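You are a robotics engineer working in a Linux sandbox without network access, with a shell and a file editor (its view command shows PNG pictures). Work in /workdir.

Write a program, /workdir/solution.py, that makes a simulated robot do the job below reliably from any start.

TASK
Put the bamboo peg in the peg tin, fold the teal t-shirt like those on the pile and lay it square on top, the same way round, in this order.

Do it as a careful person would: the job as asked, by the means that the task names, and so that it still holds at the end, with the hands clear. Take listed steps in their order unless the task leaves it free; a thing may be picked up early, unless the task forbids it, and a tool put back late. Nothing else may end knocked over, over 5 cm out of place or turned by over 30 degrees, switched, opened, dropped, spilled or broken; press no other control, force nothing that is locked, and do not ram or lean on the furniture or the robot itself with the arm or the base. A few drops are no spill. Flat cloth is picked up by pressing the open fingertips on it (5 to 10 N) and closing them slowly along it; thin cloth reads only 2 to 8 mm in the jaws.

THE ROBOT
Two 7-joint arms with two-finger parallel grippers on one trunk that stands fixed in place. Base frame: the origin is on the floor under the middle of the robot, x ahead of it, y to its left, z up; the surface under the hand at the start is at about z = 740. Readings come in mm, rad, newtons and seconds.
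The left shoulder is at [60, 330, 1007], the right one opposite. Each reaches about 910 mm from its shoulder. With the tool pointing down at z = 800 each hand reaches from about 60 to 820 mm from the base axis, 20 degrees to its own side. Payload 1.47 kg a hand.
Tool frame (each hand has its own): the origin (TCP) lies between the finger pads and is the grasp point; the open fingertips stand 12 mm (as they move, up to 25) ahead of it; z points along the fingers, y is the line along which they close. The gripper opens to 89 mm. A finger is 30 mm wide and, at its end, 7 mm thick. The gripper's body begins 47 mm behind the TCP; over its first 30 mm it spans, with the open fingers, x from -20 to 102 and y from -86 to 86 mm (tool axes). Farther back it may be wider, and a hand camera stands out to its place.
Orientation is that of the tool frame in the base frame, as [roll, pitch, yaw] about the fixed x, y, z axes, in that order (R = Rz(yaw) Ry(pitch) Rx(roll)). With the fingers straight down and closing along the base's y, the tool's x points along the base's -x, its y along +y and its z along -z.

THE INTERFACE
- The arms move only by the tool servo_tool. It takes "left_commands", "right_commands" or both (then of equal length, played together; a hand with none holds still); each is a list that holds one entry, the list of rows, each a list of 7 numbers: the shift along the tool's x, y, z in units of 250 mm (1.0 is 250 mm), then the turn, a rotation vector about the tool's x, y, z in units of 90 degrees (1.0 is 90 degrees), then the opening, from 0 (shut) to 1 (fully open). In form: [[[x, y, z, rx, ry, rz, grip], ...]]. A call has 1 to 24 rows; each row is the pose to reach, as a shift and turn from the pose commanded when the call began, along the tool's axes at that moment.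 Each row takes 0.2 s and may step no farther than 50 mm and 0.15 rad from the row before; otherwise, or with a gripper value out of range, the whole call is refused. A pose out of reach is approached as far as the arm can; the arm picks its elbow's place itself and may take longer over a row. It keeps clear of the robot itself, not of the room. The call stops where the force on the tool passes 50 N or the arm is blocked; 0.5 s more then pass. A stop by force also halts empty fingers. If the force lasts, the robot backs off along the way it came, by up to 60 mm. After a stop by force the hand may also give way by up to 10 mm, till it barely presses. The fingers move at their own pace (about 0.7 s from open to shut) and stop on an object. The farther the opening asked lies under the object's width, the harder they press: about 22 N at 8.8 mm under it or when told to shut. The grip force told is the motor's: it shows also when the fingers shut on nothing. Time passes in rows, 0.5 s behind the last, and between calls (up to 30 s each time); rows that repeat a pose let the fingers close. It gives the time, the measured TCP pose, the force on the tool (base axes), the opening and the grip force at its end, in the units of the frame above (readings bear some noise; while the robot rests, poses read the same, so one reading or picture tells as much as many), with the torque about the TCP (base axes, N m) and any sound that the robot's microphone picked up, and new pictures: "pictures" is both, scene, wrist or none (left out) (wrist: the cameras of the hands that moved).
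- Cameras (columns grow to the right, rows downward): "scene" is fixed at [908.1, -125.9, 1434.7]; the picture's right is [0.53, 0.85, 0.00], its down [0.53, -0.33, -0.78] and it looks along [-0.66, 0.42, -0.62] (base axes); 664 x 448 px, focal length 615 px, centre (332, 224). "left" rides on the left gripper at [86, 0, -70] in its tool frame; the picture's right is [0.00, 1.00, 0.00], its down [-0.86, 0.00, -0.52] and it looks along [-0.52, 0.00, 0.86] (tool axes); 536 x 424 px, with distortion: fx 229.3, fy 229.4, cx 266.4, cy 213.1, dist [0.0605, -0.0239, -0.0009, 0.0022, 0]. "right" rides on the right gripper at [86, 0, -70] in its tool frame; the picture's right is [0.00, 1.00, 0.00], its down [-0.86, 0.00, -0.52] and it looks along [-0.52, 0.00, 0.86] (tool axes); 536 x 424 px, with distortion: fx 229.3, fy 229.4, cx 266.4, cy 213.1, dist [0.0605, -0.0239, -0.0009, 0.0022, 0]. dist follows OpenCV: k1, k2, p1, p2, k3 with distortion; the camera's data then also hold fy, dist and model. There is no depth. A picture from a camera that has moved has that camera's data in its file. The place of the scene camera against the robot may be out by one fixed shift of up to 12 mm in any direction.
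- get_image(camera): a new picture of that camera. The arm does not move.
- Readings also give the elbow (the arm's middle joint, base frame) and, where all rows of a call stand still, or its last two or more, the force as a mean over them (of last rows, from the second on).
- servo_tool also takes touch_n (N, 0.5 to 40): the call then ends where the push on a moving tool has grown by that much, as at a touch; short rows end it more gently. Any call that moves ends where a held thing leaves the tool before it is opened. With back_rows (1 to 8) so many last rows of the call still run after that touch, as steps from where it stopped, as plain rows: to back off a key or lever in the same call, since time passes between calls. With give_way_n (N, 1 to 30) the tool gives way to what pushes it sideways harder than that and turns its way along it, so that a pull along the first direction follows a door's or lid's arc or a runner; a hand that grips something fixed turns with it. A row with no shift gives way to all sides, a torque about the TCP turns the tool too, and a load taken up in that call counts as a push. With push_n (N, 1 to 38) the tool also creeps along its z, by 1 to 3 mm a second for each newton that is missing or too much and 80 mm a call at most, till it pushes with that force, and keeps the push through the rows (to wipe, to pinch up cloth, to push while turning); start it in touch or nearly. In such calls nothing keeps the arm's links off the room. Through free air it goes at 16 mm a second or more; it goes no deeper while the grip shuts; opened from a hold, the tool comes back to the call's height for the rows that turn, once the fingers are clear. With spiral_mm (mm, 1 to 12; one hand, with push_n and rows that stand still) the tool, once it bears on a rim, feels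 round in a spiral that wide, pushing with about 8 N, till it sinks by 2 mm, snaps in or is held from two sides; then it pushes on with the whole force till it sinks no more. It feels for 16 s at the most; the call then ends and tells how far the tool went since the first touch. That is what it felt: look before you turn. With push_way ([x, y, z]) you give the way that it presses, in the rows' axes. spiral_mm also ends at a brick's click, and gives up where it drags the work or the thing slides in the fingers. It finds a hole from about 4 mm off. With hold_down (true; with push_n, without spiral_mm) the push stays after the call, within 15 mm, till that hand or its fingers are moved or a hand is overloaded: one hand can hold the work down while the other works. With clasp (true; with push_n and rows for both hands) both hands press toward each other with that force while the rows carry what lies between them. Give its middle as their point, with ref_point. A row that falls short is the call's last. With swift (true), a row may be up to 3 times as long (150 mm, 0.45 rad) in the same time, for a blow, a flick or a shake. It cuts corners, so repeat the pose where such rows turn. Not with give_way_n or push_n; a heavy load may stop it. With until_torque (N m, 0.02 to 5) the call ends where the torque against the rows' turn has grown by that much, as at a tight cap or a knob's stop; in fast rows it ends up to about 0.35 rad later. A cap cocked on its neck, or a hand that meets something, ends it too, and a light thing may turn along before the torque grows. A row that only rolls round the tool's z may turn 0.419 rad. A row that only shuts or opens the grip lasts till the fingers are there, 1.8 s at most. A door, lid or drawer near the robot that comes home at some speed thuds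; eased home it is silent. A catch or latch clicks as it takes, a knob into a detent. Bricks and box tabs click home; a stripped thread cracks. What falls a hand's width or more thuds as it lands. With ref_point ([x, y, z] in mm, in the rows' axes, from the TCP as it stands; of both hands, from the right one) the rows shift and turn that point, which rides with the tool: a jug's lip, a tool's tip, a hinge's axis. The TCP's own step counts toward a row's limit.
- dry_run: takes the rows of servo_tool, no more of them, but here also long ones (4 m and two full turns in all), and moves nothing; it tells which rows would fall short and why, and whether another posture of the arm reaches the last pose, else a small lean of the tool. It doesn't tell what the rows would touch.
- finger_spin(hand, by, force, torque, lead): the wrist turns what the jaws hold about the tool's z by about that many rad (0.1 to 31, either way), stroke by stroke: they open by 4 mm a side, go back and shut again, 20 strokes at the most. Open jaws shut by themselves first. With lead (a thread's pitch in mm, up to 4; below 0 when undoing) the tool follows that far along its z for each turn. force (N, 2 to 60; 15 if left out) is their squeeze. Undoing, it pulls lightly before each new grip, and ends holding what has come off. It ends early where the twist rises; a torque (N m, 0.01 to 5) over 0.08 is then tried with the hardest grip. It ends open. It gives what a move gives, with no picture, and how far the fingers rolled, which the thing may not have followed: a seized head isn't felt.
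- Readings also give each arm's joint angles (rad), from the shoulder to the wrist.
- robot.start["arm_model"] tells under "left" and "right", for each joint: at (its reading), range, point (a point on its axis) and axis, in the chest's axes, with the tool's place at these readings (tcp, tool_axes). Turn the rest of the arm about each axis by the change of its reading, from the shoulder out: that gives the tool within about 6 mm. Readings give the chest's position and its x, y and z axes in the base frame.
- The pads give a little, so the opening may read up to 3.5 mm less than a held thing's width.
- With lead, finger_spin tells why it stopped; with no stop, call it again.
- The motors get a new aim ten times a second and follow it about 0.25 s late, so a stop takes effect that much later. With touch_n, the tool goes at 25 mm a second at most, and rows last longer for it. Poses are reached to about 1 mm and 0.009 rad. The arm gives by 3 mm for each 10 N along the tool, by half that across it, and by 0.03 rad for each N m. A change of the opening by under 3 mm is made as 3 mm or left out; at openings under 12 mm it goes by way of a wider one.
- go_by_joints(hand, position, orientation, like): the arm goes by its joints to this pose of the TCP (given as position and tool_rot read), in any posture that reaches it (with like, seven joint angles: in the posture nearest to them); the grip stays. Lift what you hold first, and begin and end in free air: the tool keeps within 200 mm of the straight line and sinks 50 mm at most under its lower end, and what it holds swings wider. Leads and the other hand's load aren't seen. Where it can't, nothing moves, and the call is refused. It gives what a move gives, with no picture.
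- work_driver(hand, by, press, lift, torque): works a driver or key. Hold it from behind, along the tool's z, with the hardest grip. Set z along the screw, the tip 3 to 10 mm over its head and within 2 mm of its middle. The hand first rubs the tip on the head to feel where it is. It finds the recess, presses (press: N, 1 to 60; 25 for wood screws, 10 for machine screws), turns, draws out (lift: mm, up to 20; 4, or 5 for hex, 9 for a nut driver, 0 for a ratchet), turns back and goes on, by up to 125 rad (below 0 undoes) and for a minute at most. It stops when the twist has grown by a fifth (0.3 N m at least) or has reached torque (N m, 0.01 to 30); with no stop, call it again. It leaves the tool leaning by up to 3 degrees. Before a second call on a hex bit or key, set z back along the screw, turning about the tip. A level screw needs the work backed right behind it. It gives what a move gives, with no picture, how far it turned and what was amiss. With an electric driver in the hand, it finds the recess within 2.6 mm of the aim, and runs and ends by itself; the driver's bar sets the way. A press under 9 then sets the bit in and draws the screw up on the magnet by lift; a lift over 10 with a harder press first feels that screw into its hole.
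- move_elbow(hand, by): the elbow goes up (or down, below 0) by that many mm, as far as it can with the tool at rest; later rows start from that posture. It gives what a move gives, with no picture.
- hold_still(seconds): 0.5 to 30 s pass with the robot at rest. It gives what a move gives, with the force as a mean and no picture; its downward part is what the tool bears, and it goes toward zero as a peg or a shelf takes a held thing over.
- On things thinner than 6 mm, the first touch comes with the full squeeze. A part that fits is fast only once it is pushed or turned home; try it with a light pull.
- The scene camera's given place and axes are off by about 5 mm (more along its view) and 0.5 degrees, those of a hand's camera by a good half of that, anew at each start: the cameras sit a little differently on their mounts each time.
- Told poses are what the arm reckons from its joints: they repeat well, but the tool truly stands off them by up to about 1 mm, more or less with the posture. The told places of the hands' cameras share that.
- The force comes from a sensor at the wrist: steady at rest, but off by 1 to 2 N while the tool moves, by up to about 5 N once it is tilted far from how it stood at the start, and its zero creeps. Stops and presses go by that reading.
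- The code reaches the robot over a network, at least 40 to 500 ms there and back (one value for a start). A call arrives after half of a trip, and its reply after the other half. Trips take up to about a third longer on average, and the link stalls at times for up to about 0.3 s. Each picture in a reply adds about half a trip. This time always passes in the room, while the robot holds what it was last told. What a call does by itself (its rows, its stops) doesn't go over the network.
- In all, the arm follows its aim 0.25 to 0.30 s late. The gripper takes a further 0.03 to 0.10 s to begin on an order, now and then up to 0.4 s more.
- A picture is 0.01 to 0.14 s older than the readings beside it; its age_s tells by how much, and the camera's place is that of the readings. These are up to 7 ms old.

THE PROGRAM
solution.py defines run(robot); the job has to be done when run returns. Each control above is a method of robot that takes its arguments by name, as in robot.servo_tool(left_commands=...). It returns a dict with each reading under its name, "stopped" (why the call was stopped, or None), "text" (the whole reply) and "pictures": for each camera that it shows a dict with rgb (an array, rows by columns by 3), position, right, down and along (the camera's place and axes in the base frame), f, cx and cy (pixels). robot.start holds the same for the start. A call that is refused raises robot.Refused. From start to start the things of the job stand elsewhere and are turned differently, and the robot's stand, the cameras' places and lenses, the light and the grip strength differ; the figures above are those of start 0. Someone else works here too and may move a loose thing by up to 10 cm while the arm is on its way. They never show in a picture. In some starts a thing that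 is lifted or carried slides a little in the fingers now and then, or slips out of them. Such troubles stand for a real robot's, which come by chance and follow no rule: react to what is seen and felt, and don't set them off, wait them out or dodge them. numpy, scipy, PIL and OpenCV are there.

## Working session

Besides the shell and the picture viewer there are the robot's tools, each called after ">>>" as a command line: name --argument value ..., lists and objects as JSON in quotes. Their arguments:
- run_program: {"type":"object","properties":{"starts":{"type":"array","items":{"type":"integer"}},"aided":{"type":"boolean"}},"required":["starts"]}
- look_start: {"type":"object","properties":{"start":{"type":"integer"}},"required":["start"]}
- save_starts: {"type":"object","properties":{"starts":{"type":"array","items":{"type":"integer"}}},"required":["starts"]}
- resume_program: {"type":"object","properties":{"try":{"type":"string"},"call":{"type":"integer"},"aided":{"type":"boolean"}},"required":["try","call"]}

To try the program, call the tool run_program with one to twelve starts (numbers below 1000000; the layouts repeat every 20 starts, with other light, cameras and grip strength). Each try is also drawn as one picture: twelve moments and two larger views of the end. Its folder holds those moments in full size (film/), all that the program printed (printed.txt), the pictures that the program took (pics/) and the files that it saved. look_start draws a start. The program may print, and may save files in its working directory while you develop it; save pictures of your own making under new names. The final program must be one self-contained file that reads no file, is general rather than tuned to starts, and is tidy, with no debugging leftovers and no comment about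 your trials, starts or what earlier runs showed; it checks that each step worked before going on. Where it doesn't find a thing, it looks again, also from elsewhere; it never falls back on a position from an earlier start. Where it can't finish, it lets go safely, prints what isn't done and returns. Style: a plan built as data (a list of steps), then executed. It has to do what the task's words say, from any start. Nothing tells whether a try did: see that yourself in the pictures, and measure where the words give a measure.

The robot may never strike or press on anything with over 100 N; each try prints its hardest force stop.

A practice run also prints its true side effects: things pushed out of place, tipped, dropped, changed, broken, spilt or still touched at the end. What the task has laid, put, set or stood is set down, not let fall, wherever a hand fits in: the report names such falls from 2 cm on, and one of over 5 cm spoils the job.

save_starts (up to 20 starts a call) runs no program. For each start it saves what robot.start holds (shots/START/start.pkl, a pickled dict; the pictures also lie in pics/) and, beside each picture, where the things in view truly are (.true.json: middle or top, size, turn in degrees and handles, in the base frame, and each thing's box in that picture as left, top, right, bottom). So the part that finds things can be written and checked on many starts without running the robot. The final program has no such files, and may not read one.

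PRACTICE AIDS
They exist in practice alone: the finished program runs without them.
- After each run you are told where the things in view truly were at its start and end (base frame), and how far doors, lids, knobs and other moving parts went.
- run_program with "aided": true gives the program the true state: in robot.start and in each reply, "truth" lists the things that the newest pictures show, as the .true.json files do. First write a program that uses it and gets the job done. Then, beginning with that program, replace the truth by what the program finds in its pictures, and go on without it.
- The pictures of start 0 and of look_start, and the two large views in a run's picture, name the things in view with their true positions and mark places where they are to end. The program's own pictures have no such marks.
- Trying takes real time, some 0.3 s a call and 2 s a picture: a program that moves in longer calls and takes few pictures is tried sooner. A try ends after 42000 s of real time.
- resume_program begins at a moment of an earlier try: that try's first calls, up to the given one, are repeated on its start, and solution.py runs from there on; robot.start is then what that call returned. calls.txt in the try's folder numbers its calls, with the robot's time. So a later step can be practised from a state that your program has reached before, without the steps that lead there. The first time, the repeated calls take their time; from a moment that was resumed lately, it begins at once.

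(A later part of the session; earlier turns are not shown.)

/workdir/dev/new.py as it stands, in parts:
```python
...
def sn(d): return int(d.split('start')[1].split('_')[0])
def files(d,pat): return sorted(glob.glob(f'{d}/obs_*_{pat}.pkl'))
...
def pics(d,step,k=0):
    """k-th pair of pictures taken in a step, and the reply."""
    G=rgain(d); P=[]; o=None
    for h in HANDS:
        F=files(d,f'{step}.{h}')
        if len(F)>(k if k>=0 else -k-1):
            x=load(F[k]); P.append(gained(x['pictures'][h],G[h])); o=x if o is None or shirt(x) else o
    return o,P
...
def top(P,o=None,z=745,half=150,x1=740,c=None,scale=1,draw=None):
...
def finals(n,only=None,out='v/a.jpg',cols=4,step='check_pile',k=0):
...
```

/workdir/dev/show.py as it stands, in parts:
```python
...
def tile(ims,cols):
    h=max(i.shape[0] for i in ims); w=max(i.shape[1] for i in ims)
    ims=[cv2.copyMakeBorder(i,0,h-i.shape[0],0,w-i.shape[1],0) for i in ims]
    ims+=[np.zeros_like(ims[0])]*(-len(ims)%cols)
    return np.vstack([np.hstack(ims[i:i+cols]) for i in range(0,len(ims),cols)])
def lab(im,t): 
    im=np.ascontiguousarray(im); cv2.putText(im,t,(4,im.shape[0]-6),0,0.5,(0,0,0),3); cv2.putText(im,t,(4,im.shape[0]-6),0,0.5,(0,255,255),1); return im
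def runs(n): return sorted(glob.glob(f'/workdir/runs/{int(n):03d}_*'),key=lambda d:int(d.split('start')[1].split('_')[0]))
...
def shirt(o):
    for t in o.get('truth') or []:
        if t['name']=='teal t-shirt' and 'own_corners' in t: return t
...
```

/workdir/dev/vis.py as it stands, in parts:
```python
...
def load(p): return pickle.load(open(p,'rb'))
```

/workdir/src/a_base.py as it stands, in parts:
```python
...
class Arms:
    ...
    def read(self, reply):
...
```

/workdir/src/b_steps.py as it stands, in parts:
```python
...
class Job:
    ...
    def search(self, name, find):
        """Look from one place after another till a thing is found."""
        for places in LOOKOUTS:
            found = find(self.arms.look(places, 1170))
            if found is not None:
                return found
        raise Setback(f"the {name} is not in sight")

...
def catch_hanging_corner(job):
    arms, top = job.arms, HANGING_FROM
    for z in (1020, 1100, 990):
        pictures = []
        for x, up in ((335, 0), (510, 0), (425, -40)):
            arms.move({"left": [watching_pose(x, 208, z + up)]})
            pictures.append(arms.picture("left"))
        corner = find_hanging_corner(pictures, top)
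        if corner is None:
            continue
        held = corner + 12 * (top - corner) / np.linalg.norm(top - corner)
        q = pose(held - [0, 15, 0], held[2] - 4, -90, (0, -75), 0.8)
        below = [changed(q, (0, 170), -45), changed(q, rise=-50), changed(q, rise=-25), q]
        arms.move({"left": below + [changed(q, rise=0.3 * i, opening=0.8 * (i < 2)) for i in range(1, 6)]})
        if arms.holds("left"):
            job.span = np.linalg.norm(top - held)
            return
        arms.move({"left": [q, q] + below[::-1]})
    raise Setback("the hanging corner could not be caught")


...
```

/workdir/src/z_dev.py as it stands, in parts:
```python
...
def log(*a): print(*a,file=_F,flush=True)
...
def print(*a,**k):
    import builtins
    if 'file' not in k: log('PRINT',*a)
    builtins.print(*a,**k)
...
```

>>> run_program --starts '[700,702,703,705,707,709,710,715,716,717,718,724]' --aided true

```text
start 700: the program ran to its end; ended at 652 s after 314 calls; force stops 0; side effects: none; picture: runs/018_start700/film.png
truly, at the start (base frame, mm): bamboo peg middle [325.0, 359.0, 748.0], turned 177.0 degrees; peg tin top [519.0, 447.0, 744.0], turned -115.0 degrees; teal t-shirt middle [403.0, 114.0, 772.0], its own corners (two of the hem, then the upper outer ends) [[324.0, 110.0, 741.0], [396.0, 118.0, 741.0], [452.0, 16.0, 741.0], [348.0, 191.0, 741.0]], the middle of its top edge [487.0, 92.0, 745.0], 21% lying open; peg tin middle [519.0, 447.0, 760.0], turned -115.0 degrees
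truly, at the end (base frame, mm): bamboo peg middle [518.0, 448.0, 751.0], turned -115.0 degrees; peg tin top [519.0, 447.0, 744.0], turned -115.0 degrees; teal t-shirt middle [542.0, 92.0, 758.0], its own corners (two of the hem, then the upper outer ends) [[659.0, 133.0, 774.0], [588.0, 5.0, 742.0], [664.0, 121.0, 747.0], [305.0, 86.0, 741.0]], the middle of its top edge [506.0, 85.0, 742.0], 31% lying open; folded teal t-shirt middle [388.0, -375.0, 780.0], turned -113.0 degrees
Could not put the peg in the tin: it has slipped from the fingers
Could not forced: forced
Could not lift the shirt by a loose end: the shirt has been moved
Could not spread the shirt: it has yet to be taken by two corners
Could not find its shoulders: the collar has not come into view
Could not find its shoulders: the collar has not come into view
Could not spread the shirt: it has yet to be taken by two corners
Not done: spread the shirt; find its shoulders; lay it on its face; find its outline; enough; fold its right side in; check that fold; fold its left side in; find its hem; fold it in half; find the packet; lay it on the pile; before_pat; pat it flat; check the pile; forced; see that the peg is still in the tin

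start 702: the program ran to its end; ended at 634 s after 315 calls; force stops 0; side effects: none; picture: runs/018_start702/film.png
truly, at the start (base frame, mm): bamboo peg middle [328.0, 426.0, 748.0], turned -56.0 degrees; peg tin top [445.0, 389.0, 744.0], turned -88.0 degrees; teal t-shirt middle [403.0, 114.0, 772.0], its own corners (two of the hem, then the upper outer ends) [[324.0, 110.0, 741.0], [396.0, 118.0, 741.0], [452.0, 16.0, 741.0], [348.0, 191.0, 741.0]], the middle of its top edge [487.0, 92.0, 745.0], 21% lying open; peg tin middle [445.0, 389.0, 760.0], turned -88.0 degrees
truly, at the end (base frame, mm): bamboo peg middle [446.0, 388.0, 752.0], turned 91.0 degrees; peg tin top [445.0, 389.0, 744.0], turned -88.0 degrees; teal t-shirt middle [381.0, 78.0, 756.0], its own corners (two of the hem, then the upper outer ends) [[486.0, 102.0, 742.0], [336.0, 288.0, 743.0], [358.0, 269.0, 741.0], [379.0, -173.0, 755.0]], the middle of its top edge [405.0, 49.0, 746.0], 29% lying open; folded teal t-shirt middle [385.0, -335.0, 780.0], turned -66.0 degrees; peg tin middle [445.0, 389.0, 760.0], turned -88.0 degrees
Could not forced: forced
Could not spread the shirt: it has yet to be taken by two corners
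Could not find its shoulders: the collar has not come into view
Could not find its shoulders: the collar has not come into view
Could not spread the shirt: it has yet to be taken by two corners
Could not find its shoulders: the collar has not come into view
Could not lift the shirt by a loose end: the shirt has been moved
Not done: lift the shirt by a loose end; catch the opposite corner; spread the shirt; find its shoulders; lay it on its face; find its outline; enough; fold its right side in; check that fold; fold its left side in; find its hem; fold it in half; find the packet; lay it on the pile; before_pat; pat it flat; check the pile; forced; see that the peg is still in the tin

start 703: the program ran to its end; ended at 631 s after 303 calls; force stops 0; side effects: none; picture: runs/018_start703/film.png
truly, at the start (base frame, mm): bamboo peg middle [338.0, 303.0, 748.0], turned 50.0 degrees; peg tin top [501.0, 314.0, 744.0], turned -91.0 degrees; teal t-shirt middle [403.0, 14.0, 772.0], its own corners (two of the hem, then the upper outer ends) [[324.0, 10.0, 741.0], [396.0, 18.0, 741.0], [452.0, -84.0, 741.0], [348.0, 91.0, 741.0]], the middle of its top edge [487.0, -8.0, 745.0], 21% lying open; peg tin middle [501.0, 314.0, 760.0], turned -91.0 degrees
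truly, at the end (base frame, mm): bamboo peg middle [502.0, 315.0, 752.0], turned -92.0 degrees; peg tin top [501.0, 314.0, 744.0], turned -91.0 degrees; teal t-shirt middle [401.0, -42.0, 758.0], its own corners (two of the hem, then the upper outer ends) [[409.0, -61.0, 742.0], [489.0, -54.0, 741.0], [560.0, 34.0, 748.0], [389.0, -76.0, 762.0]], the middle of its top edge [406.0, -54.0, 775.0], 30% lying open; peg tin middle [501.0, 314.0, 760.0], turned -91.0 degrees
Could not forced: forced
Could not catch the opposite corner: the hanging corner could not be caught
Could not catch the opposite corner: the hanging corner could not be caught
Could not catch the opposite corner: the hanging corner could not be caught
Could not lift the shirt by a loose end: the shirt has been moved
Could not lift the shirt by a loose end: the shirt has been moved
Could not lift the shirt by a loose end: the shirt has been moved
Could not lift the shirt by a loose end: the shirt has been moved
Not done: lift the shirt by a loose end; catch the opposite corner; spread the shirt; find its shoulders; lay it on its face; find its outline; enough; fold its right side in; check that fold; fold its left side in; find its hem; fold it in half; find the packet; lay it on the pile; before_pat; pat it flat; check the pile; forced; see that the peg is still in the tin

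start 705: the program ran to its end; ended at 647 s after 327 calls; force stops 0; side effects: none; picture: runs/018_start705/film.png
truly, at the start (base frame, mm): bamboo peg middle [354.0, 397.0, 748.0], turned -103.0 degrees; peg tin top [525.0, 398.0, 744.0], turned -111.0 degrees; teal t-shirt middle [403.0, 114.0, 772.0], its own corners (two of the hem, then the upper outer ends) [[324.0, 110.0, 741.0], [396.0, 118.0, 741.0], [452.0, 16.0, 741.0], [348.0, 191.0, 741.0]], the middle of its top edge [487.0, 92.0, 745.0], 21% lying open; peg tin middle [525.0, 398.0, 760.0], turned -111.0 degrees
truly, at the end (base frame, mm): bamboo peg middle [524.0, 398.0, 752.0], turned -111.0 degrees; peg tin top [525.0, 398.0, 744.0], turned -111.0 degrees; teal t-shirt middle [400.0, 18.0, 751.0], its own corners (two of the hem, then the upper outer ends) [[412.0, -82.0, 741.0], [575.0, 59.0, 745.0], [353.0, 275.0, 743.0], [419.0, -82.0, 746.0]], the middle of its top edge [390.0, 121.0, 742.0], 43% lying open; folded teal t-shirt middle [441.0, -376.0, 780.0], turned -62.0 degrees
Could not forced: forced
Could not lift the shirt by a loose end: the shirt has been moved
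Could not catch the opposite corner: the hanging corner could not be caught
Could not catch the opposite corner: the hanging corner could not be caught
Could not spread the shirt: it has yet to be taken by two corners
Could not find its shoulders: the collar has not come into view
Could not find its shoulders: the collar has not come into view
Not done: find its shoulders; lay it on its face; find its outline; enough; fold its right side in; check that fold; fold its left side in; find its hem; fold it in half; find the packet; lay it on the pile; before_pat; pat it flat; check the pile; forced; see that the peg is still in the tin

start 707: the program ran to its end; ended at 686 s after 321 calls; force stops 0; side effects: none; picture: runs/018_start707/film.png
truly, at the start (base frame, mm): bamboo peg middle [349.0, 324.0, 748.0], turned -75.0 degrees; peg tin top [468.0, 387.0, 744.0], turned -120.0 degrees; teal t-shirt middle [403.0, 64.0, 772.0], its own corners (two of the hem, then the upper outer ends) [[324.0, 60.0, 741.0], [396.0, 68.0, 741.0], [452.0, -34.0, 741.0], [348.0, 141.0, 741.0]], the middle of its top edge [487.0, 42.0, 745.0], 21% lying open; peg tin middle [468.0, 387.0, 760.0], turned -120.0 degrees
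truly, at the end (base frame, mm): bamboo peg middle [468.0, 387.0, 752.0], turned 59.0 degrees; peg tin top [468.0, 387.0, 744.0], turned -120.0 degrees; teal t-shirt middle [494.0, 68.0, 758.0], its own corners (two of the hem, then the upper outer ends) [[293.0, 90.0, 750.0], [459.0, -63.0, 742.0], [560.0, 173.0, 748.0], [605.0, 109.0, 771.0]], the middle of its top edge [596.0, -12.0, 756.0], 33% lying open; folded teal t-shirt middle [376.0, -361.0, 780.0], turned -63.0 degrees; peg tin middle [468.0, 387.0, 760.0], turned -120.0 degrees
Could not forced: forced
Could not catch the opposite corner: the hanging corner could not be caught
Could not catch the opposite corner: the hanging corner could not be caught
Could not lift the shirt by a loose end: the shirt has been moved
Could not lift the shirt by a loose end: the shirt has been moved
Could not lift the shirt by a loose end: the shirt has been moved
Could not spread the shirt: it has yet to be taken by two corners
Could not catch the opposite corner: the hanging corner could not be caught
Not done: catch the opposite corner; spread the shirt; find its shoulders; lay it on its face; find its outline; enough; fold its right side in; check that fold; fold its left side in; find its hem; fold it in half; find the packet; lay it on the pile; before_pat; pat it flat; check the pile; forced; see that the peg is still in the tin

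start 709: the program ran to its end; ended at 673 s after 296 calls; force stops 0; side effects: none; picture: runs/018_start709/film.png
truly, at the start (base frame, mm): bamboo peg middle [344.0, 447.0, 748.0], turned 44.0 degrees; peg tin top [491.0, 437.0, 744.0], turned -128.0 degrees; teal t-shirt middle [403.0, 114.0, 772.0], its own corners (two of the hem, then the upper outer ends) [[324.0, 110.0, 741.0], [396.0, 118.0, 741.0], [452.0, 16.0, 741.0], [348.0, 191.0, 741.0]], the middle of its top edge [487.0, 92.0, 745.0], 21% lying open; peg tin middle [491.0, 437.0, 760.0], turned -128.0 degrees
truly, at the end (base frame, mm): bamboo peg middle [491.0, 436.0, 752.0], turned 50.0 degrees; peg tin top [491.0, 437.0, 744.0], turned -128.0 degrees; teal t-shirt middle [431.0, 51.0, 747.0], its own corners (two of the hem, then the upper outer ends) [[358.0, -216.0, 768.0], [515.0, 25.0, 748.0], [358.0, 301.0, 764.0], [626.0, -49.0, 746.0]], the middle of its top edge [526.0, 186.0, 742.0], 59% lying open; folded teal t-shirt middle [373.0, -365.0, 780.0], turned -74.0 degrees
Could not forced: forced
Could not spread the shirt: it has yet to be taken by two corners
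Could not find its shoulders: the collar has not come into view
Could not find its shoulders: the collar has not come into view
Could not spread the shirt: it has yet to be taken by two corners
Could not find its shoulders: the collar has not come into view
Not done: find its shoulders; lay it on its face; find its outline; enough; fold its right side in; check that fold; fold its left side in; find its hem; fold it in half; find the packet; lay it on the pile; before_pat; pat it flat; check the pile; forced; see that the peg is still in the tin

start 710: the program ran to its end; ended at 626 s after 283 calls; force stops 0; side effects: none; picture: runs/018_start710/film.png
truly, at the start (base frame, mm): bamboo peg middle [334.0, 447.0, 748.0], turned -49.0 degrees; peg tin top [446.0, 391.0, 744.0], turned 83.0 degrees; teal t-shirt middle [403.0, 114.0, 772.0], its own corners (two of the hem, then the upper outer ends) [[324.0, 110.0, 741.0], [396.0, 118.0, 741.0], [452.0, 16.0, 741.0], [348.0, 191.0, 741.0]], the middle of its top edge [487.0, 92.0, 745.0], 21% lying open; peg tin middle [446.0, 391.0, 760.0], turned 83.0 degrees
truly, at the end (base frame, mm): bamboo peg middle [450.0, 390.0, 752.0], turned 83.0 degrees; peg tin top [446.0, 391.0, 744.0], turned 83.0 degrees; teal t-shirt middle [380.0, 13.0, 763.0], its own corners (two of the hem, then the upper outer ends) [[396.0, -45.0, 742.0], [563.0, 73.0, 749.0], [396.0, 34.0, 746.0], [330.0, -38.0, 742.0]], the middle of its top edge [401.0, 26.0, 759.0], 24% lying open; peg tin middle [446.0, 391.0, 760.0], turned 83.0 degrees
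Could not forced: forced
Could not lift the shirt by a loose end: the shirt has been moved
Could not lift the shirt by a loose end: the shirt has been moved
Could not lift the shirt by a loose end: the shirt has been moved
Could not catch the opposite corner: the hanging corner could not be caught
Could not catch the opposite corner: the hanging corner could not be caught
Could not lift the shirt by a loose end: the shirt has been moved
Could not lift the shirt by a loose end: the shirt has been moved
Not done: lift the shirt by a loose end; catch the opposite corner; spread the shirt; find its shoulders; lay it on its face; find its outline; enough; fold its right side in; check that fold; fold its left side in; find its hem; fold it in half; find the packet; lay it on the pile; before_pat; pat it flat; check the pile; forced; see that the peg is still in the tin

start 715: the program ran to its end; ended at 652 s after 306 calls; force stops 0; side effects: none; picture: runs/018_start715/film.png
truly, at the start (base frame, mm): bamboo peg middle [331.0, 273.0, 748.0], turned 177.0 degrees; peg tin top [518.0, 280.0, 744.0], turned -94.0 degrees; teal t-shirt middle [403.0, 14.0, 772.0], its own corners (two of the hem, then the upper outer ends) [[324.0, 10.0, 741.0], [396.0, 18.0, 741.0], [452.0, -84.0, 741.0], [348.0, 91.0, 741.0]], the middle of its top edge [487.0, -8.0, 745.0], 21% lying open; peg tin middle [518.0, 280.0, 760.0], turned -94.0 degrees
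truly, at the end (base frame, mm): bamboo peg middle [516.0, 277.0, 752.0], turned 87.0 degrees; peg tin top [518.0, 280.0, 744.0], turned -94.0 degrees; teal t-shirt middle [507.0, -27.0, 760.0], its own corners (two of the hem, then the upper outer ends) [[617.0, 6.0, 763.0], [530.0, -10.0, 741.0], [571.0, -121.0, 741.0], [283.0, -37.0, 749.0]], the middle of its top edge [524.0, 18.0, 782.0], 29% lying open; peg tin middle [518.0, 280.0, 760.0], turned -94.0 degrees
Could not forced: forced
Could not spread the shirt: it has yet to be taken by two corners
Could not find its shoulders: the collar has not come into view
Could not find its shoulders: the collar has not come into view
Could not spread the shirt: it has yet to be taken by two corners
Could not find its shoulders: the collar has not come into view
Could not find its shoulders: the collar has not come into view
Could not spread the shirt: it has yet to be taken by two corners
Not done: spread the shirt; find its shoulders; lay it on its face; find its outline; enough; fold its right side in; check that fold; fold its left side in; find its hem; forced; fold it in half; find the packet; lay it on the pile; before_pat; pat it flat; check the pile; see that the peg is still in the tin

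start 716: the program ran to its end; ended at 681 s after 307 calls; force stops 0; side effects: none; picture: runs/018_start716/film.png
truly, at the start (base frame, mm): bamboo peg middle [350.0, 458.0, 748.0], turned 87.0 degrees; peg tin top [490.0, 411.0, 744.0], turned -97.0 degrees; teal t-shirt middle [403.0, 114.0, 772.0], its own corners (two of the hem, then the upper outer ends) [[324.0, 110.0, 741.0], [396.0, 118.0, 741.0], [452.0, 16.0, 741.0], [348.0, 191.0, 741.0]], the middle of its top edge [487.0, 92.0, 745.0], 21% lying open; peg tin middle [490.0, 411.0, 760.0], turned -97.0 degrees
truly, at the end (base frame, mm): bamboo peg middle [488.0, 410.0, 752.0], turned 84.0 degrees; peg tin top [490.0, 411.0, 744.0], turned -97.0 degrees; teal t-shirt middle [395.0, 117.0, 753.0], its own corners (two of the hem, then the upper outer ends) [[496.0, -16.0, 745.0], [399.0, -113.0, 742.0], [467.0, 132.0, 744.0], [416.0, 234.0, 741.0]], the middle of its top edge [335.0, 263.0, 756.0], 45% lying open; folded teal t-shirt middle [405.0, -344.0, 780.0], turned -111.0 degrees
Could not forced: forced
Could not spread the shirt: it has yet to be taken by two corners
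Could not find its shoulders: the collar has not come into view
Could not find its shoulders: the collar has not come into view
Could not spread the shirt: it has yet to be taken by two corners
Could not find its shoulders: the collar has not come into view
Could not lift the shirt by a loose end: the shirt has been moved
Could not find its shoulders: the collar has not come into view
Not done: find its shoulders; lay it on its face; find its outline; enough; fold its right side in; check that fold; fold its left side in; find its hem; forced; fold it in half; find the packet; lay it on the pile; before_pat; pat it flat; check the pile; see that the peg is still in the tin

start 717: the program ran to its end; ended at 656 s after 351 calls; force stops 0; side effects: none; picture: runs/018_start717/film.png
truly, at the start (base frame, mm): bamboo peg middle [340.0, 395.0, 748.0], turned -92.0 degrees; peg tin top [451.0, 374.0, 744.0], turned 14.0 degrees; teal t-shirt middle [403.0, 114.0, 772.0], its own corners (two of the hem, then the upper outer ends) [[324.0, 110.0, 741.0], [396.0, 118.0, 741.0], [452.0, 16.0, 741.0], [348.0, 191.0, 741.0]], the middle of its top edge [487.0, 92.0, 745.0], 21% lying open; peg tin middle [451.0, 374.0, 760.0], turned 14.0 degrees
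truly, at the end (base frame, mm): bamboo peg middle [450.0, 379.0, 752.0], turned -169.0 degrees; peg tin top [452.0, 379.0, 744.0], turned 12.0 degrees; teal t-shirt middle [438.0, -7.0, 750.0], its own corners (two of the hem, then the upper outer ends) [[354.0, 246.0, 750.0], [510.0, 45.0, 746.0], [363.0, -237.0, 741.0], [599.0, 135.0, 743.0]], the middle of its top edge [538.0, -120.0, 742.0], 51% lying open; peg tin middle [452.0, 379.0, 760.0], turned 12.0 degrees
Could not find its shoulders: the collar has not come into view
Could not find its shoulders: the collar has not come into view
Could not spread the shirt: it has yet to be taken by two corners
Could not lift the shirt by a loose end: the shirt has been moved
Could not lift the shirt by a loose end: the shirt has been moved
Could not lift the shirt by a loose end: the shirt has been moved
Could not lift the shirt by a loose end: the shirt has been moved
Could not lift the shirt by a loose end: the shirt has been moved
Could not find its shoulders: the collar has not come into view
Could not find its shoulders: the collar has not come into view
Could not spread the shirt: it has yet to be taken by two corners
Could not find its shoulders: the collar has not come into view
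Could not find its shoulders: the collar has not come into view
Not done: find its shoulders; lay it on its face; find its outline; enough; fold its right side in; check that fold; forced; fold its left side in; find its hem; fold it in half; find the packet; lay it on the pile; before_pat; pat it flat; check the pile; see that the peg is still in the tin

start 718: the program ran to its end; ended at 217 s after 101 calls; force stops 0; side effects: none; picture: runs/018_start718/film.png
truly, at the start (base frame, mm): bamboo peg middle [333.0, 357.0, 748.0], turned 16.0 degrees; peg tin top [471.0, 378.0, 744.0], turned -91.0 degrees; teal t-shirt middle [403.0, 64.0, 772.0], its own corners (two of the hem, then the upper outer ends) [[324.0, 60.0, 741.0], [396.0, 68.0, 741.0], [452.0, -34.0, 741.0], [348.0, 141.0, 741.0]], the middle of its top edge [487.0, 42.0, 745.0], 21% lying open; peg tin middle [471.0, 378.0, 760.0], turned -91.0 degrees
truly, at the end (base frame, mm): bamboo peg middle [470.0, 374.0, 752.0], turned 87.0 degrees; peg tin top [471.0, 378.0, 744.0], turned -91.0 degrees; teal t-shirt middle [429.0, 18.0, 746.0], its own corners (two of the hem, then the upper outer ends) [[649.0, 175.0, 752.0], [639.0, -126.0, 742.0], [349.0, -157.0, 753.0], [349.0, 170.0, 741.0]], the middle of its top edge [240.0, 14.0, 742.0], 85% lying open
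Could not forced: forced

start 724: the program ran to its end; ended at 624 s after 278 calls; force stops 0; side effects: none; picture: runs/018_start724/film.png
truly, at the start (base frame, mm): bamboo peg middle [325.0, 427.0, 748.0], turned 99.0 degrees; peg tin top [441.0, 375.0, 744.0], turned 62.0 degrees; teal t-shirt middle [403.0, 114.0, 772.0], its own corners (two of the hem, then the upper outer ends) [[324.0, 110.0, 741.0], [396.0, 118.0, 741.0], [452.0, 16.0, 741.0], [348.0, 191.0, 741.0]], the middle of its top edge [487.0, 92.0, 745.0], 21% lying open; peg tin middle [441.0, 375.0, 760.0], turned 62.0 degrees; folded teal t-shirt middle [426.0, -201.0, 780.0], turned -77.0 degrees; folded teal t-shirt middle [439.0, -200.0, 759.0], turned -80.0 degrees; shirt board middle [433.0, -203.0, 744.0], turned -78.0 degrees
truly, at the end (base frame, mm): bamboo peg middle [439.0, 372.0, 752.0], turned 63.0 degrees; peg tin top [441.0, 375.0, 744.0], turned 62.0 degrees; teal t-shirt middle [265.0, 191.0, 751.0], its own corners (two of the hem, then the upper outer ends) [[287.0, 408.0, 766.0], [214.0, 246.0, 741.0], [257.0, -24.0, 773.0], [262.0, 403.0, 743.0]], the middle of its top edge [307.0, 180.0, 742.0], 35% lying open; folded teal t-shirt middle [426.0, -201.0, 780.0], turned -77.0 degrees; folded teal t-shirt middle [439.0, -200.0, 759.0], turned -80.0 degrees; peg tin middle [441.0, 375.0, 760.0], turned 62.0 degrees
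Could not lay it on the pile: it has slipped from the fingers
Could not spread the shirt: it has yet to be taken by two corners
Could not find its shoulders: the collar has not come into view
Could not find its shoulders: the collar has not come into view
Could not spread the shirt: it has yet to be taken by two corners
Could not find its shoulders: the collar has not come into view
Not done: find its shoulders; lay it on its face; find its outline; enough; fold its right side in; check that fold; fold its left side in; find its hem; fold it in half; find the packet; lay it on the pile; before_pat; pat it flat; check the pile; forced; see that the peg is still in the tin
```

```bash
cd /workdir; python3 - <<'EOF'
exec(open('/workdir/dev/new.py').read())
finals(18,out='v/a.jpg',cols=4)
for d in runs(18):
    t=[[round(shirt(load(f))['top_z']-791) for f in files(d,p)[:1]] for p in('before_pat.right','check_pile.right')]
    L=open(d+'/log.txt').read().split('\n'); print(sn(d),L[0],t,[' '.join(l.split()[1:]) for l in L if 'note p' in l],[l.split('wall=')[1].split()[0] for l in L if 'wall=' in l][-1])
EOF
```

```text
700 (1.0, (50, -30)) check_pile [[39], [36]] ['packet 3.9 211.1', 'pile 10.5 732 [-32.3 3.2]'] 14250
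702 (0.6, (45, 0, -45)) check_pile [[43], [39]] ['packet 1.0 216.2', 'pile 6.3 654 [-34.1 4.9]'] 14438
703 (1.0, (45, 0, -45)) check_pile [[47], [45]] ['packet -0.9 210.2', 'pile 15.8 723 [-45.1 8.7]'] 15516
705 (0.4, (40, -5, -50)) check_pile [[40], [38]] ['packet 3.7 214.1', 'pile 6.7 711 [-37.6 6.1]'] 16147
707 (0.6, (45, 0, -45)) check_pile [[42], [40]] ['packet 2.8 209.1', 'pile 7.3 700 [-40.4 8.5]'] 16559
709 (1.0, (30, -15, -60)) check_pile [[43], [35]] ['packet 8.0 216.9', 'pile 7.4 703 [-27.9 5.7]'] 15202
710 (0.75, (40, -5, -50)) check_pile [[43], [43]] ['packet -1.0 210.6', 'pile 5.1 685 [-35.4 4.9]'] 12541
715 (1.0, (50, -30)) find_hem [[], []] [] 14423
716 (1.0, (50, -30)) find_hem [[], []] [] 14165
717 (1.0, (50, -30)) check_right_side [[], []] [] 13995
718 (1.0, (50, -30)) find_outline [[], []] [] 3513
724 (1.0, (50, -30)) check_pile [[], []] ['packet 8.0 214.3'] 13910
```

View /workdir/v/a.jpg

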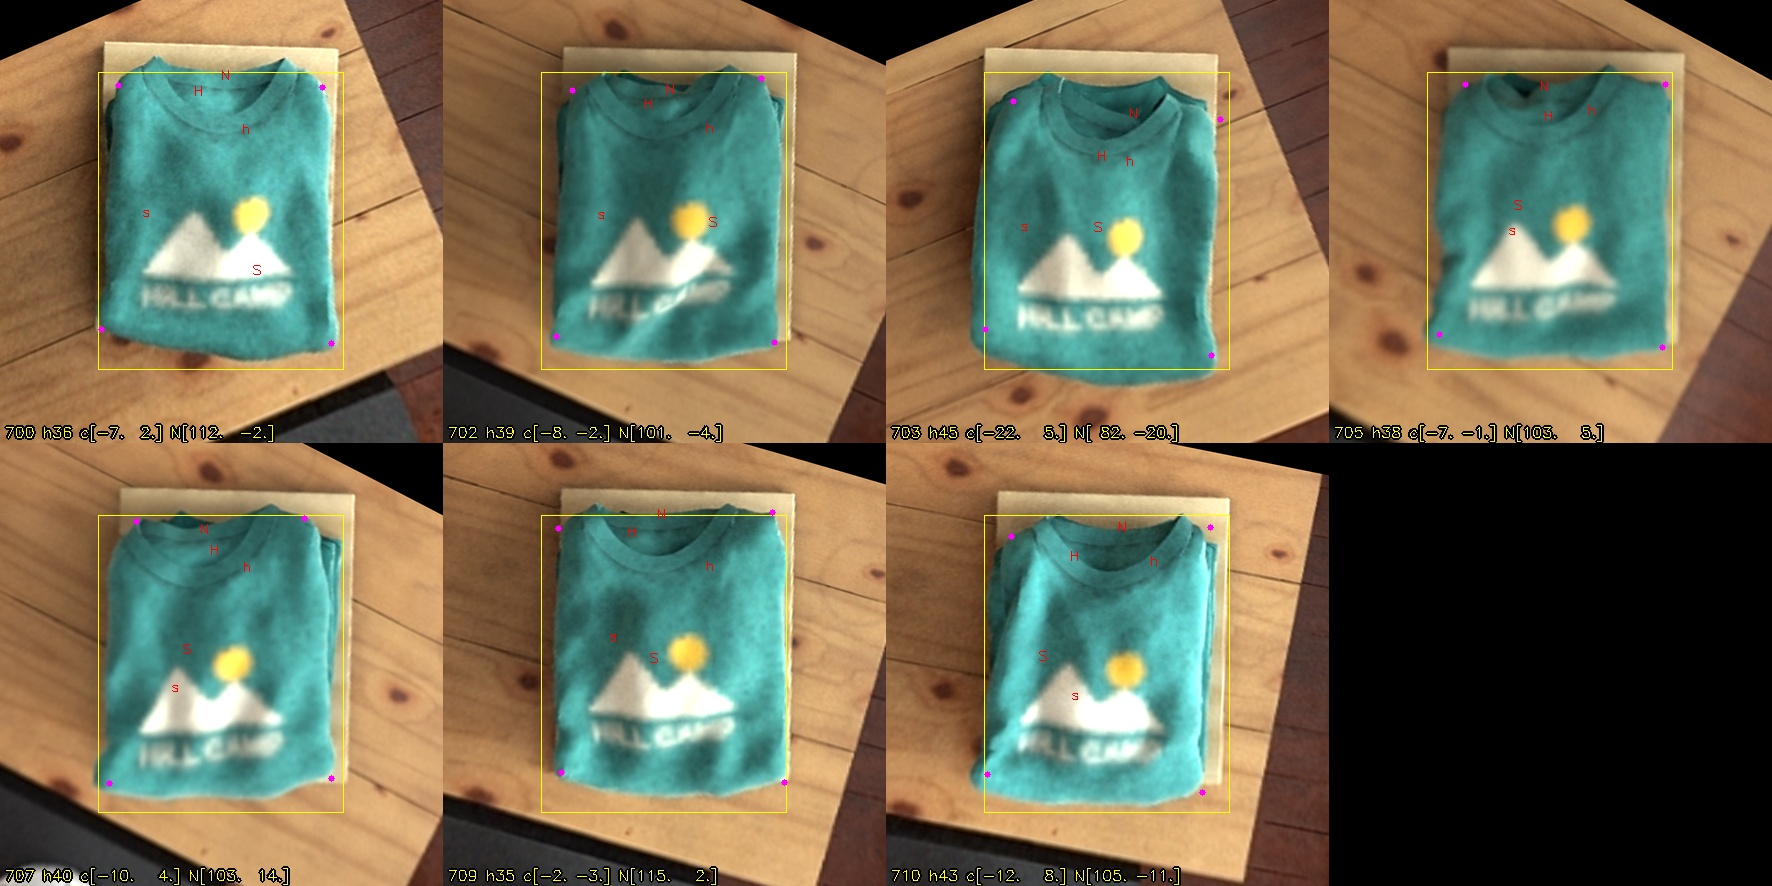

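```bash
cd /workdir; python3 - <<'EOF'
exec(open('/workdir/dev/new.py').read())
ims=[]
for d in runs(18):
    n=len(files(d,'find_shoulders.right'))
    for k in range(0 if sn(d)==717 else 1,n):
        o,P=pics(d,'find_shoulders',k); im=top(P,o,half=175,x1=700,scale=0.75); ims.append(lab(np.clip(im*1.25,0,255).astype('u1'),f'{sn(d)} {k}'))
print(len(ims)); cv2.imwrite('v/a.jpg',tile(ims,7))
EOF
```

```text
28
```

View /workdir/v/a.jpg

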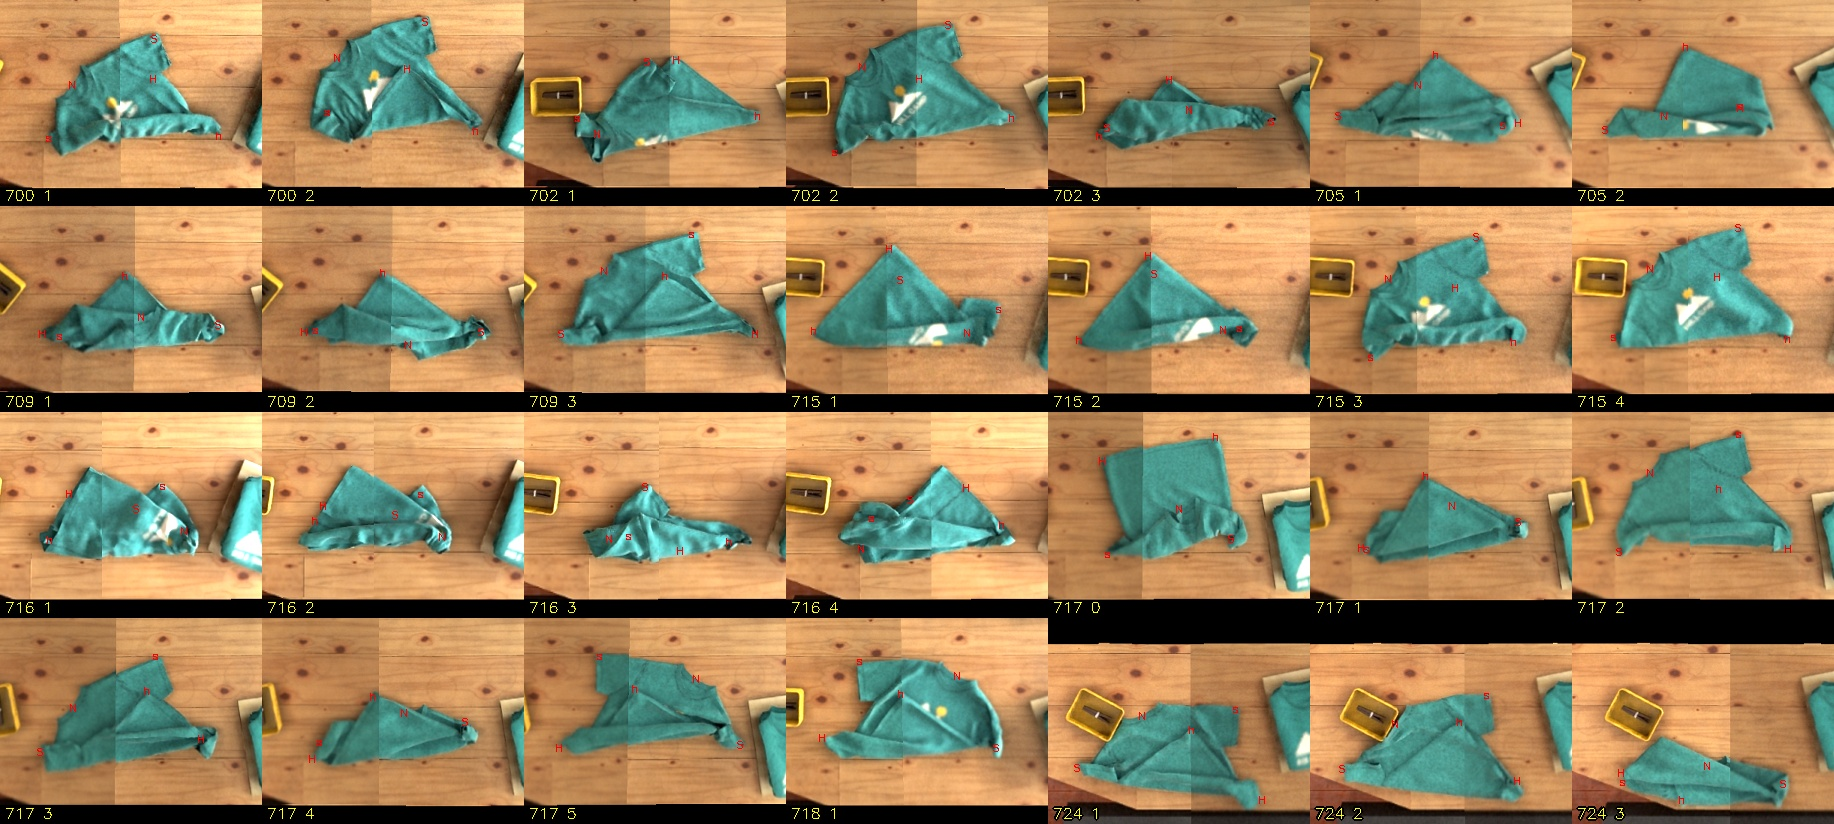

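```bash
cd /workdir; python3 - <<'EOF'
exec(open('/workdir/dev/new.py').read())
import re,ast
for n in (15,16,17,18):
  for d in runs(n):
    if not os.path.exists(d+'/log.txt'): continue
    L=open(d+'/log.txt').read().split('\n'); last=None; k=0; rows=[]
    for i,l in enumerate(L):
        m=re.match(r'\s+obs (\d+) catch_hanging_corner.left (\[\[.*\]\])',l)
        if m: last=(int(m[1]),np.array(ast.literal_eval(m[2])))
        if 'find_hanging_corner' in l and last:
            C=last[1]; top=np.array([430,-10,1470]); held='HhSsN'[np.linalg.norm(C-top,axis=1).argmin()]; hd=np.linalg.norm(C-top,axis=1).min()
            o=np.argsort(C[:,2])[:2]; f=None if 'None' in l else np.array(l.split('[')[1].split(']')[0].split(),float)
            w=re.search(r'l:.*? w([\d.]+)',L[i+1]); 
            rows.append(f"{sn(d)} o{last[0]} top {held}{hd:.0f} low "+' '.join(f"{'HhSsN'[j]}{(C[j]-[430,-10,0]).tolist()}" for j in o).replace(', ',',')+(' none' if f is None else f" -> {'HhSsN'[np.linalg.norm(C-f,axis=1).argmin()]}{np.linalg.norm(C-f,axis=1).min():.0f} z{f[2]:.0f} w{w[1] if w else ''}"))
    if n==18: print('\n'.join(rows))
    elif rows: print(rows[0])
EOF
```

```text
400 o14 top S10 low H[-51,-2,988] s[39,0,1006] -> H7 z994 w4.0
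403 o14 top S7 low H[-11,-75,986] s[5,36,1006] -> H3 z988 w2.4
404 o14 top S5 low H[-43,-6,983] s[71,8,1005] -> H6 z982 w2.4
405 o14 top S13 low H[-33,36,981] s[49,-10,1001] -> H10 z982 w2.2
409 o14 top S5 low H[-32,-63,984] s[17,28,1012] -> H6 z985 w2.5
410 o14 top S10 low H[-57,31,990] s[53,-63,1005] -> s22 z995 w3.2
411 o14 top S12 low H[-23,15,982] s[45,-12,1002] -> H5 z986 w2.9
413 o14 top S4 low H[-36,15,982] s[40,7,1007] -> H6 z985 w2.8
416 o14 top S13 low H[-58,-53,987] s[36,7,1009] -> H16 z988 w2.4
417 o14 top S15 low H[-36,22,993] s[48,-12,1010] -> H5 z994 w2.6
418 o14 top S14 low H[-37,-58,988] s[24,18,1009] -> H7 z991 w2.3
419 o14 top S14 low H[-10,37,985] s[45,-18,1003] -> H138 z944 w0.0
500 o14 top S14 low H[-68,26,990] s[77,-49,1011] -> H11 z992 w4.1
504 o14 top S14 low H[3,53,985] s[40,-15,1004] none
505 o14 top S5 low H[-21,1,982] s[39,31,1011] -> H19 z985 w2.5
509 o14 top S9 low H[-52,-16,984] s[16,7,999] -> H8 z985 w2.9
510 o14 top S13 low H[-35,11,984] s[36,4,1005] -> H8 z990 w3.2
511 o14 top S4 low H[-24,12,985] s[32,-7,1000] -> H6 z984 w2.3
513 o14 top S14 low H[-37,19,989] s[48,-3,1008] none
516 o14 top S10 low H[-52,-16,987] s[31,-2,1003] none
517 o14 top S13 low H[-37,32,991] s[42,-18,1007] none
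518 o14 top S12 low H[-1,42,989] s[40,-25,1004] -> H17 z983 w2.2
519 o14 top S14 low H[-2,35,986] s[41,-17,1007] -> H24 z986 w2.4
601 o14 top S9 low H[-32,-65,992] s[26,19,1009] -> H16 z987 w2.4
602 o14 top S15 low H[-72,9,983] s[57,-4,1001] -> H3 z986 w3.5
604 o16 top S13 low H[2,30,986] s[41,-13,1004] -> H35 z979 w0.0
606 o14 top S5 low H[-18,12,981] s[47,-12,1001] -> H7 z982 w2.4
607 o14 top S14 low H[-34,46,981] s[50,-23,1000] -> H7 z979 w2.5
608 o14 top S11 low H[-30,9,984] s[37,1,1002] -> H17 z982 w2.4
611 o14 top S9 low H[-23,50,988] s[45,-5,1003] -> H5 z986 w2.4
612 o14 top S8 low H[-45,-11,985] s[29,4,1001] -> H6 z985 w2.9
613 o14 top S14 low H[-12,47,987] s[44,-13,1004] -> H6 z989 w2.8
614 o14 top S16 low H[-22,30,988] s[50,-18,1006] -> H7 z986 w2.4
615 o14 top S5 low H[-38,8,985] s[35,1,1001] -> H8 z989 w2.6
619 o14 top S6 low H[-48,-30,985] s[4,12,1002] -> H31 z996 w3.9
700 o22 top S15 low H[-55,33,985] s[51,-32,1002] -> H9 z987 w2.7
700 o72 top N43 low h[-59,45,1150] H[26,78,1161] none
700 o75 top N43 low h[-58,45,1150] H[26,78,1161] -> h8 z1145 w2.7
700 o85 top h23 low s[-51,5,1045] N[23,10,1061] -> N134 z1000 w0.0
700 o88 top h24 low s[-52,4,1045] N[23,9,1061] -> s20 z1042 w2.7
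700 o100 top h20 low s[4,-8,998] N[-17,46,1051] -> s12 z998 w2.4
700 o112 top h16 low s[-4,-99,1007] N[-48,31,1044] -> s16 z1008 w0.0
700 o115 top h15 low s[15,-93,1003] N[-60,31,1045] -> s4 z1006 w1.6
702 o16 top S14 low H[-25,35,982] s[44,-14,1000] -> H34 z994 w2.4
702 o56 top s79 low h[-51,-12,1182] S[29,-30,1184] none
702 o59 top s79 low h[-52,-11,1183] S[28,-30,1183] -> h13 z1176 w2.4
702 o69 top h18 low s[36,33,1004] N[-15,19,1044] -> N50 z1002 w2.4
702 o81 top h18 low s[-22,-19,981] N[3,-51,1036] -> s30 z974 w0.0
702 o84 top h18 low s[-22,-22,980] N[3,-52,1036] -> s16 z981 w2.7
702 o96 top h20 low s[32,-86,973] N[13,-8,1052] -> s4 z974 w3.2
702 o106 top s22 low h[-46,43,1019] S[-15,23,1020] -> S10 z1012 w5.3
703 o16 top S5 low H[-42,2,984] s[35,-4,1000] -> H14 z987 w2.8
703 o58 top S7 low H[27,56,1194] h[-41,17,1199] none
703 o61 top S6 low H[27,55,1193] h[-41,16,1199] none
703 o64 top S7 low H[27,55,1194] h[-41,16,1199] none
703 o72 top S84 low h[68,28,1236] H[17,-38,1244] none
703 o75 top S84 low h[68,28,1236] H[17,-38,1244] none
703 o78 top S84 low h[68,28,1236] H[18,-38,1244] none
703 o86 top s93 low h[81,0,1197] H[34,-30,1232] none
703 o89 top s93 low h[81,-1,1197] H[35,-30,1232] none
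703 o92 top s94 low h[81,-1,1197] H[34,-30,1231] none
705 o16 top S14 low H[-20,39,987] s[42,-6,1005] -> H7 z988 w2.4
705 o65 top S59 low H[-10,78,1200] h[5,32,1226] none
705 o68 top S59 low H[-10,78,1200] h[5,32,1226] none
705 o71 top S58 low H[-10,78,1200] h[6,32,1226] none
705 o79 top S51 low H[35,67,1211] s[35,25,1248] none
705 o82 top S51 low H[35,68,1211] s[34,26,1248] none
705 o85 top S51 low H[34,68,1211] s[34,26,1248] none
705 o93 top S97 low H[-6,49,1140] s[16,-5,1168] none
705 o96 top S97 low H[-6,50,1140] s[17,-5,1167] -> s14 z1160 w4.4
705 o106 top s41 low S[-28,63,1030] h[5,-39,1186] -> S5 z1030 w2.4
705 o118 top H75 low S[29,-14,1052] h[-29,-27,1141] -> S11 z1050 w2.4
707 o16 top S14 low H[-68,-4,987] s[86,-34,1006] -> H9 z989 w3.1
707 o56 top s34 low H[23,96,1214] h[-16,5,1240] none
707 o59 top s34 low H[23,96,1214] h[-16,5,1240] none
707 o62 top s34 low H[23,96,1214] h[-16,5,1240] none
707 o70 top S28 low H[32,40,1199] h[-16,18,1243] none
707 o73 top S28 low H[33,40,1199] h[-16,19,1243] none
707 o76 top S28 low H[33,41,1199] h[-15,19,1243] none
707 o99 top N14 low H[54,-2,1059] h[75,60,1085] -> H23 z1048 w2.9
707 o109 top H39 low S[-93,55,1039] N[76,-3,1080] none
707 o112 top H38 low S[-93,55,1039] N[75,-3,1080] -> S92 z1021 w0.0
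707 o115 top H39 low S[-93,55,1039] N[75,-3,1080] none
709 o16 top S10 low H[-18,54,979] s[45,-6,1000] -> H9 z980 w2.3
709 o60 top s110 low S[-36,-20,1162] h[-47,75,1193] none
709 o63 top s110 low S[-36,-20,1162] h[-48,76,1193] -> S7 z1158 w2.9
709 o73 top S13 low H[-37,-18,983] s[-37,27,1028] -> H5 z983 w2.3
709 o85 top S4 low H[-29,-2,993] s[-4,-29,1021] -> H8 z996 w2.9
709 o97 top S29 low H[10,-12,1035] s[-7,40,1065] -> H7 z1041 w2.3
709 o107 top H19 low S[20,-33,977] N[15,6,1040] -> S18 z969 w2.3
710 o16 top S11 low H[-51,-27,983] s[4,18,998] -> H8 z984 w3.6
710 o75 top N152 low S[2,26,1214] h[-31,79,1223] none
710 o78 top N152 low S[2,25,1214] h[-31,78,1223] none
710 o81 top N152 low S[2,25,1214] h[-32,78,1223] none
710 o89 top N122 low h[42,82,1210] H[24,-50,1227] none
710 o92 top N121 low h[43,82,1210] H[24,-50,1227] none
710 o95 top N120 low h[43,83,1211] H[24,-50,1227] none
715 o16 top S13 low H[-25,10,986] s[38,3,1005] -> H12 z992 w2.8
715 o43 top h20 low s[-69,26,1031] N[37,65,1073] -> s67 z1039 w3.6
715 o53 top N39 low h[36,24,1025] H[44,51,1114] -> h45 z1015 w1.5
715 o65 top N36 low h[63,36,1026] H[40,-7,1135] -> h18 z1023 w2.4
715 o77 top N19 low h[76,-1,1043] H[-7,-36,1157] -> h25 z1039 w2.8
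715 o87 top h33 low s[-19,-63,992] N[58,14,1056] -> s6 z998 w4.1
715 o99 top h30 low s[-28,18,1007] N[9,-27,1047] -> s11 z1013 w2.8
715 o111 top h28 low s[84,-15,996] N[-28,-35,1046] -> s8 z1001 w2.8
716 o16 top S14 low H[-45,38,983] s[53,-16,1002] -> H5 z988 w2.9
716 o45 top h17 low s[-71,44,1050] N[33,-12,1059] -> N39 z1023 w1.9
716 o55 top N67 low h[-21,57,1066] H[72,22,1084] -> h64 z1015 w3.6
716 o67 top N30 low H[-6,-21,1094] h[24,24,1108] -> h81 z1044 w0.0
716 o70 top N30 low H[-6,-21,1094] h[24,23,1108] -> h49 z1070 w3.1
716 o82 top N15 low h[37,-20,1078] H[-24,-16,1084] -> h99 z1040 w0.0
716 o85 top N15 low h[38,-20,1078] H[-23,-16,1084] -> H58 z1058 w2.9
716 o95 top h38 low s[-48,54,1064] N[4,-68,1067] -> N78 z1013 w2.9
716 o112 top h36 low s[69,47,1071] N[-2,16,1091] -> N80 z1028 w2.9
717 o16 top S10 low H[26,69,994] s[5,-60,1006] -> s15 z994 w2.4
717 o28 top S11 low H[-15,71,1029] s[-39,39,1029] -> s8 z1025 w4.1
717 o40 top S32 low H[34,3,1028] s[11,61,1055] -> H3 z1028 w3.2
717 o75 top H29 low S[-29,45,1044] N[-21,-1,1067] -> S36 z1022 w0.0
717 o78 top H29 low S[-33,42,1045] N[-18,1,1066] -> S64 z1024 w0.0
717 o81 top H29 low S[-33,42,1045] N[-18,1,1066] -> S16 z1038 w2.4
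717 o93 top H16 low S[-1,-25,1004] N[-23,-21,1083] -> S8 z1000 w2.4
717 o105 top H38 low S[24,-7,1023] N[24,-4,1073] -> S9 z1018 w3.6
717 o115 top S26 low H[-60,17,1003] s[1,-31,1022] -> s15 z1010 w2.4
717 o127 top S13 low H[53,-20,1040] s[20,22,1067] -> H3 z1041 w3.2
718 o16 top S15 low H[-26,39,981] s[49,-10,1001] -> H8 z988 w2.8
718 o33 top S17 low H[25,37,977] s[52,-25,1004] -> H15 z984 w2.8
724 o16 top S9 low H[-25,10,987] s[43,-14,1005] -> H4 z986 w2.4
724 o54 top S115 low s[-15,83,1165] H[-55,-25,1187] none
724 o57 top S115 low s[-15,82,1165] H[-55,-25,1187] -> H17 z1179 w2.4
724 o67 top H35 low S[31,31,990] N[31,-34,1080] -> S12 z985 w2.4
724 o79 top H23 low S[29,45,1014] N[16,12,1056] -> S11 z1009 w2.4
724 o91 top H30 low S[-19,66,1009] N[54,-57,1093] -> S10 z1005 w2.9
724 o101 top S54 low s[-35,31,1045] H[-12,68,1047] -> s16 z1035 w2.4
```

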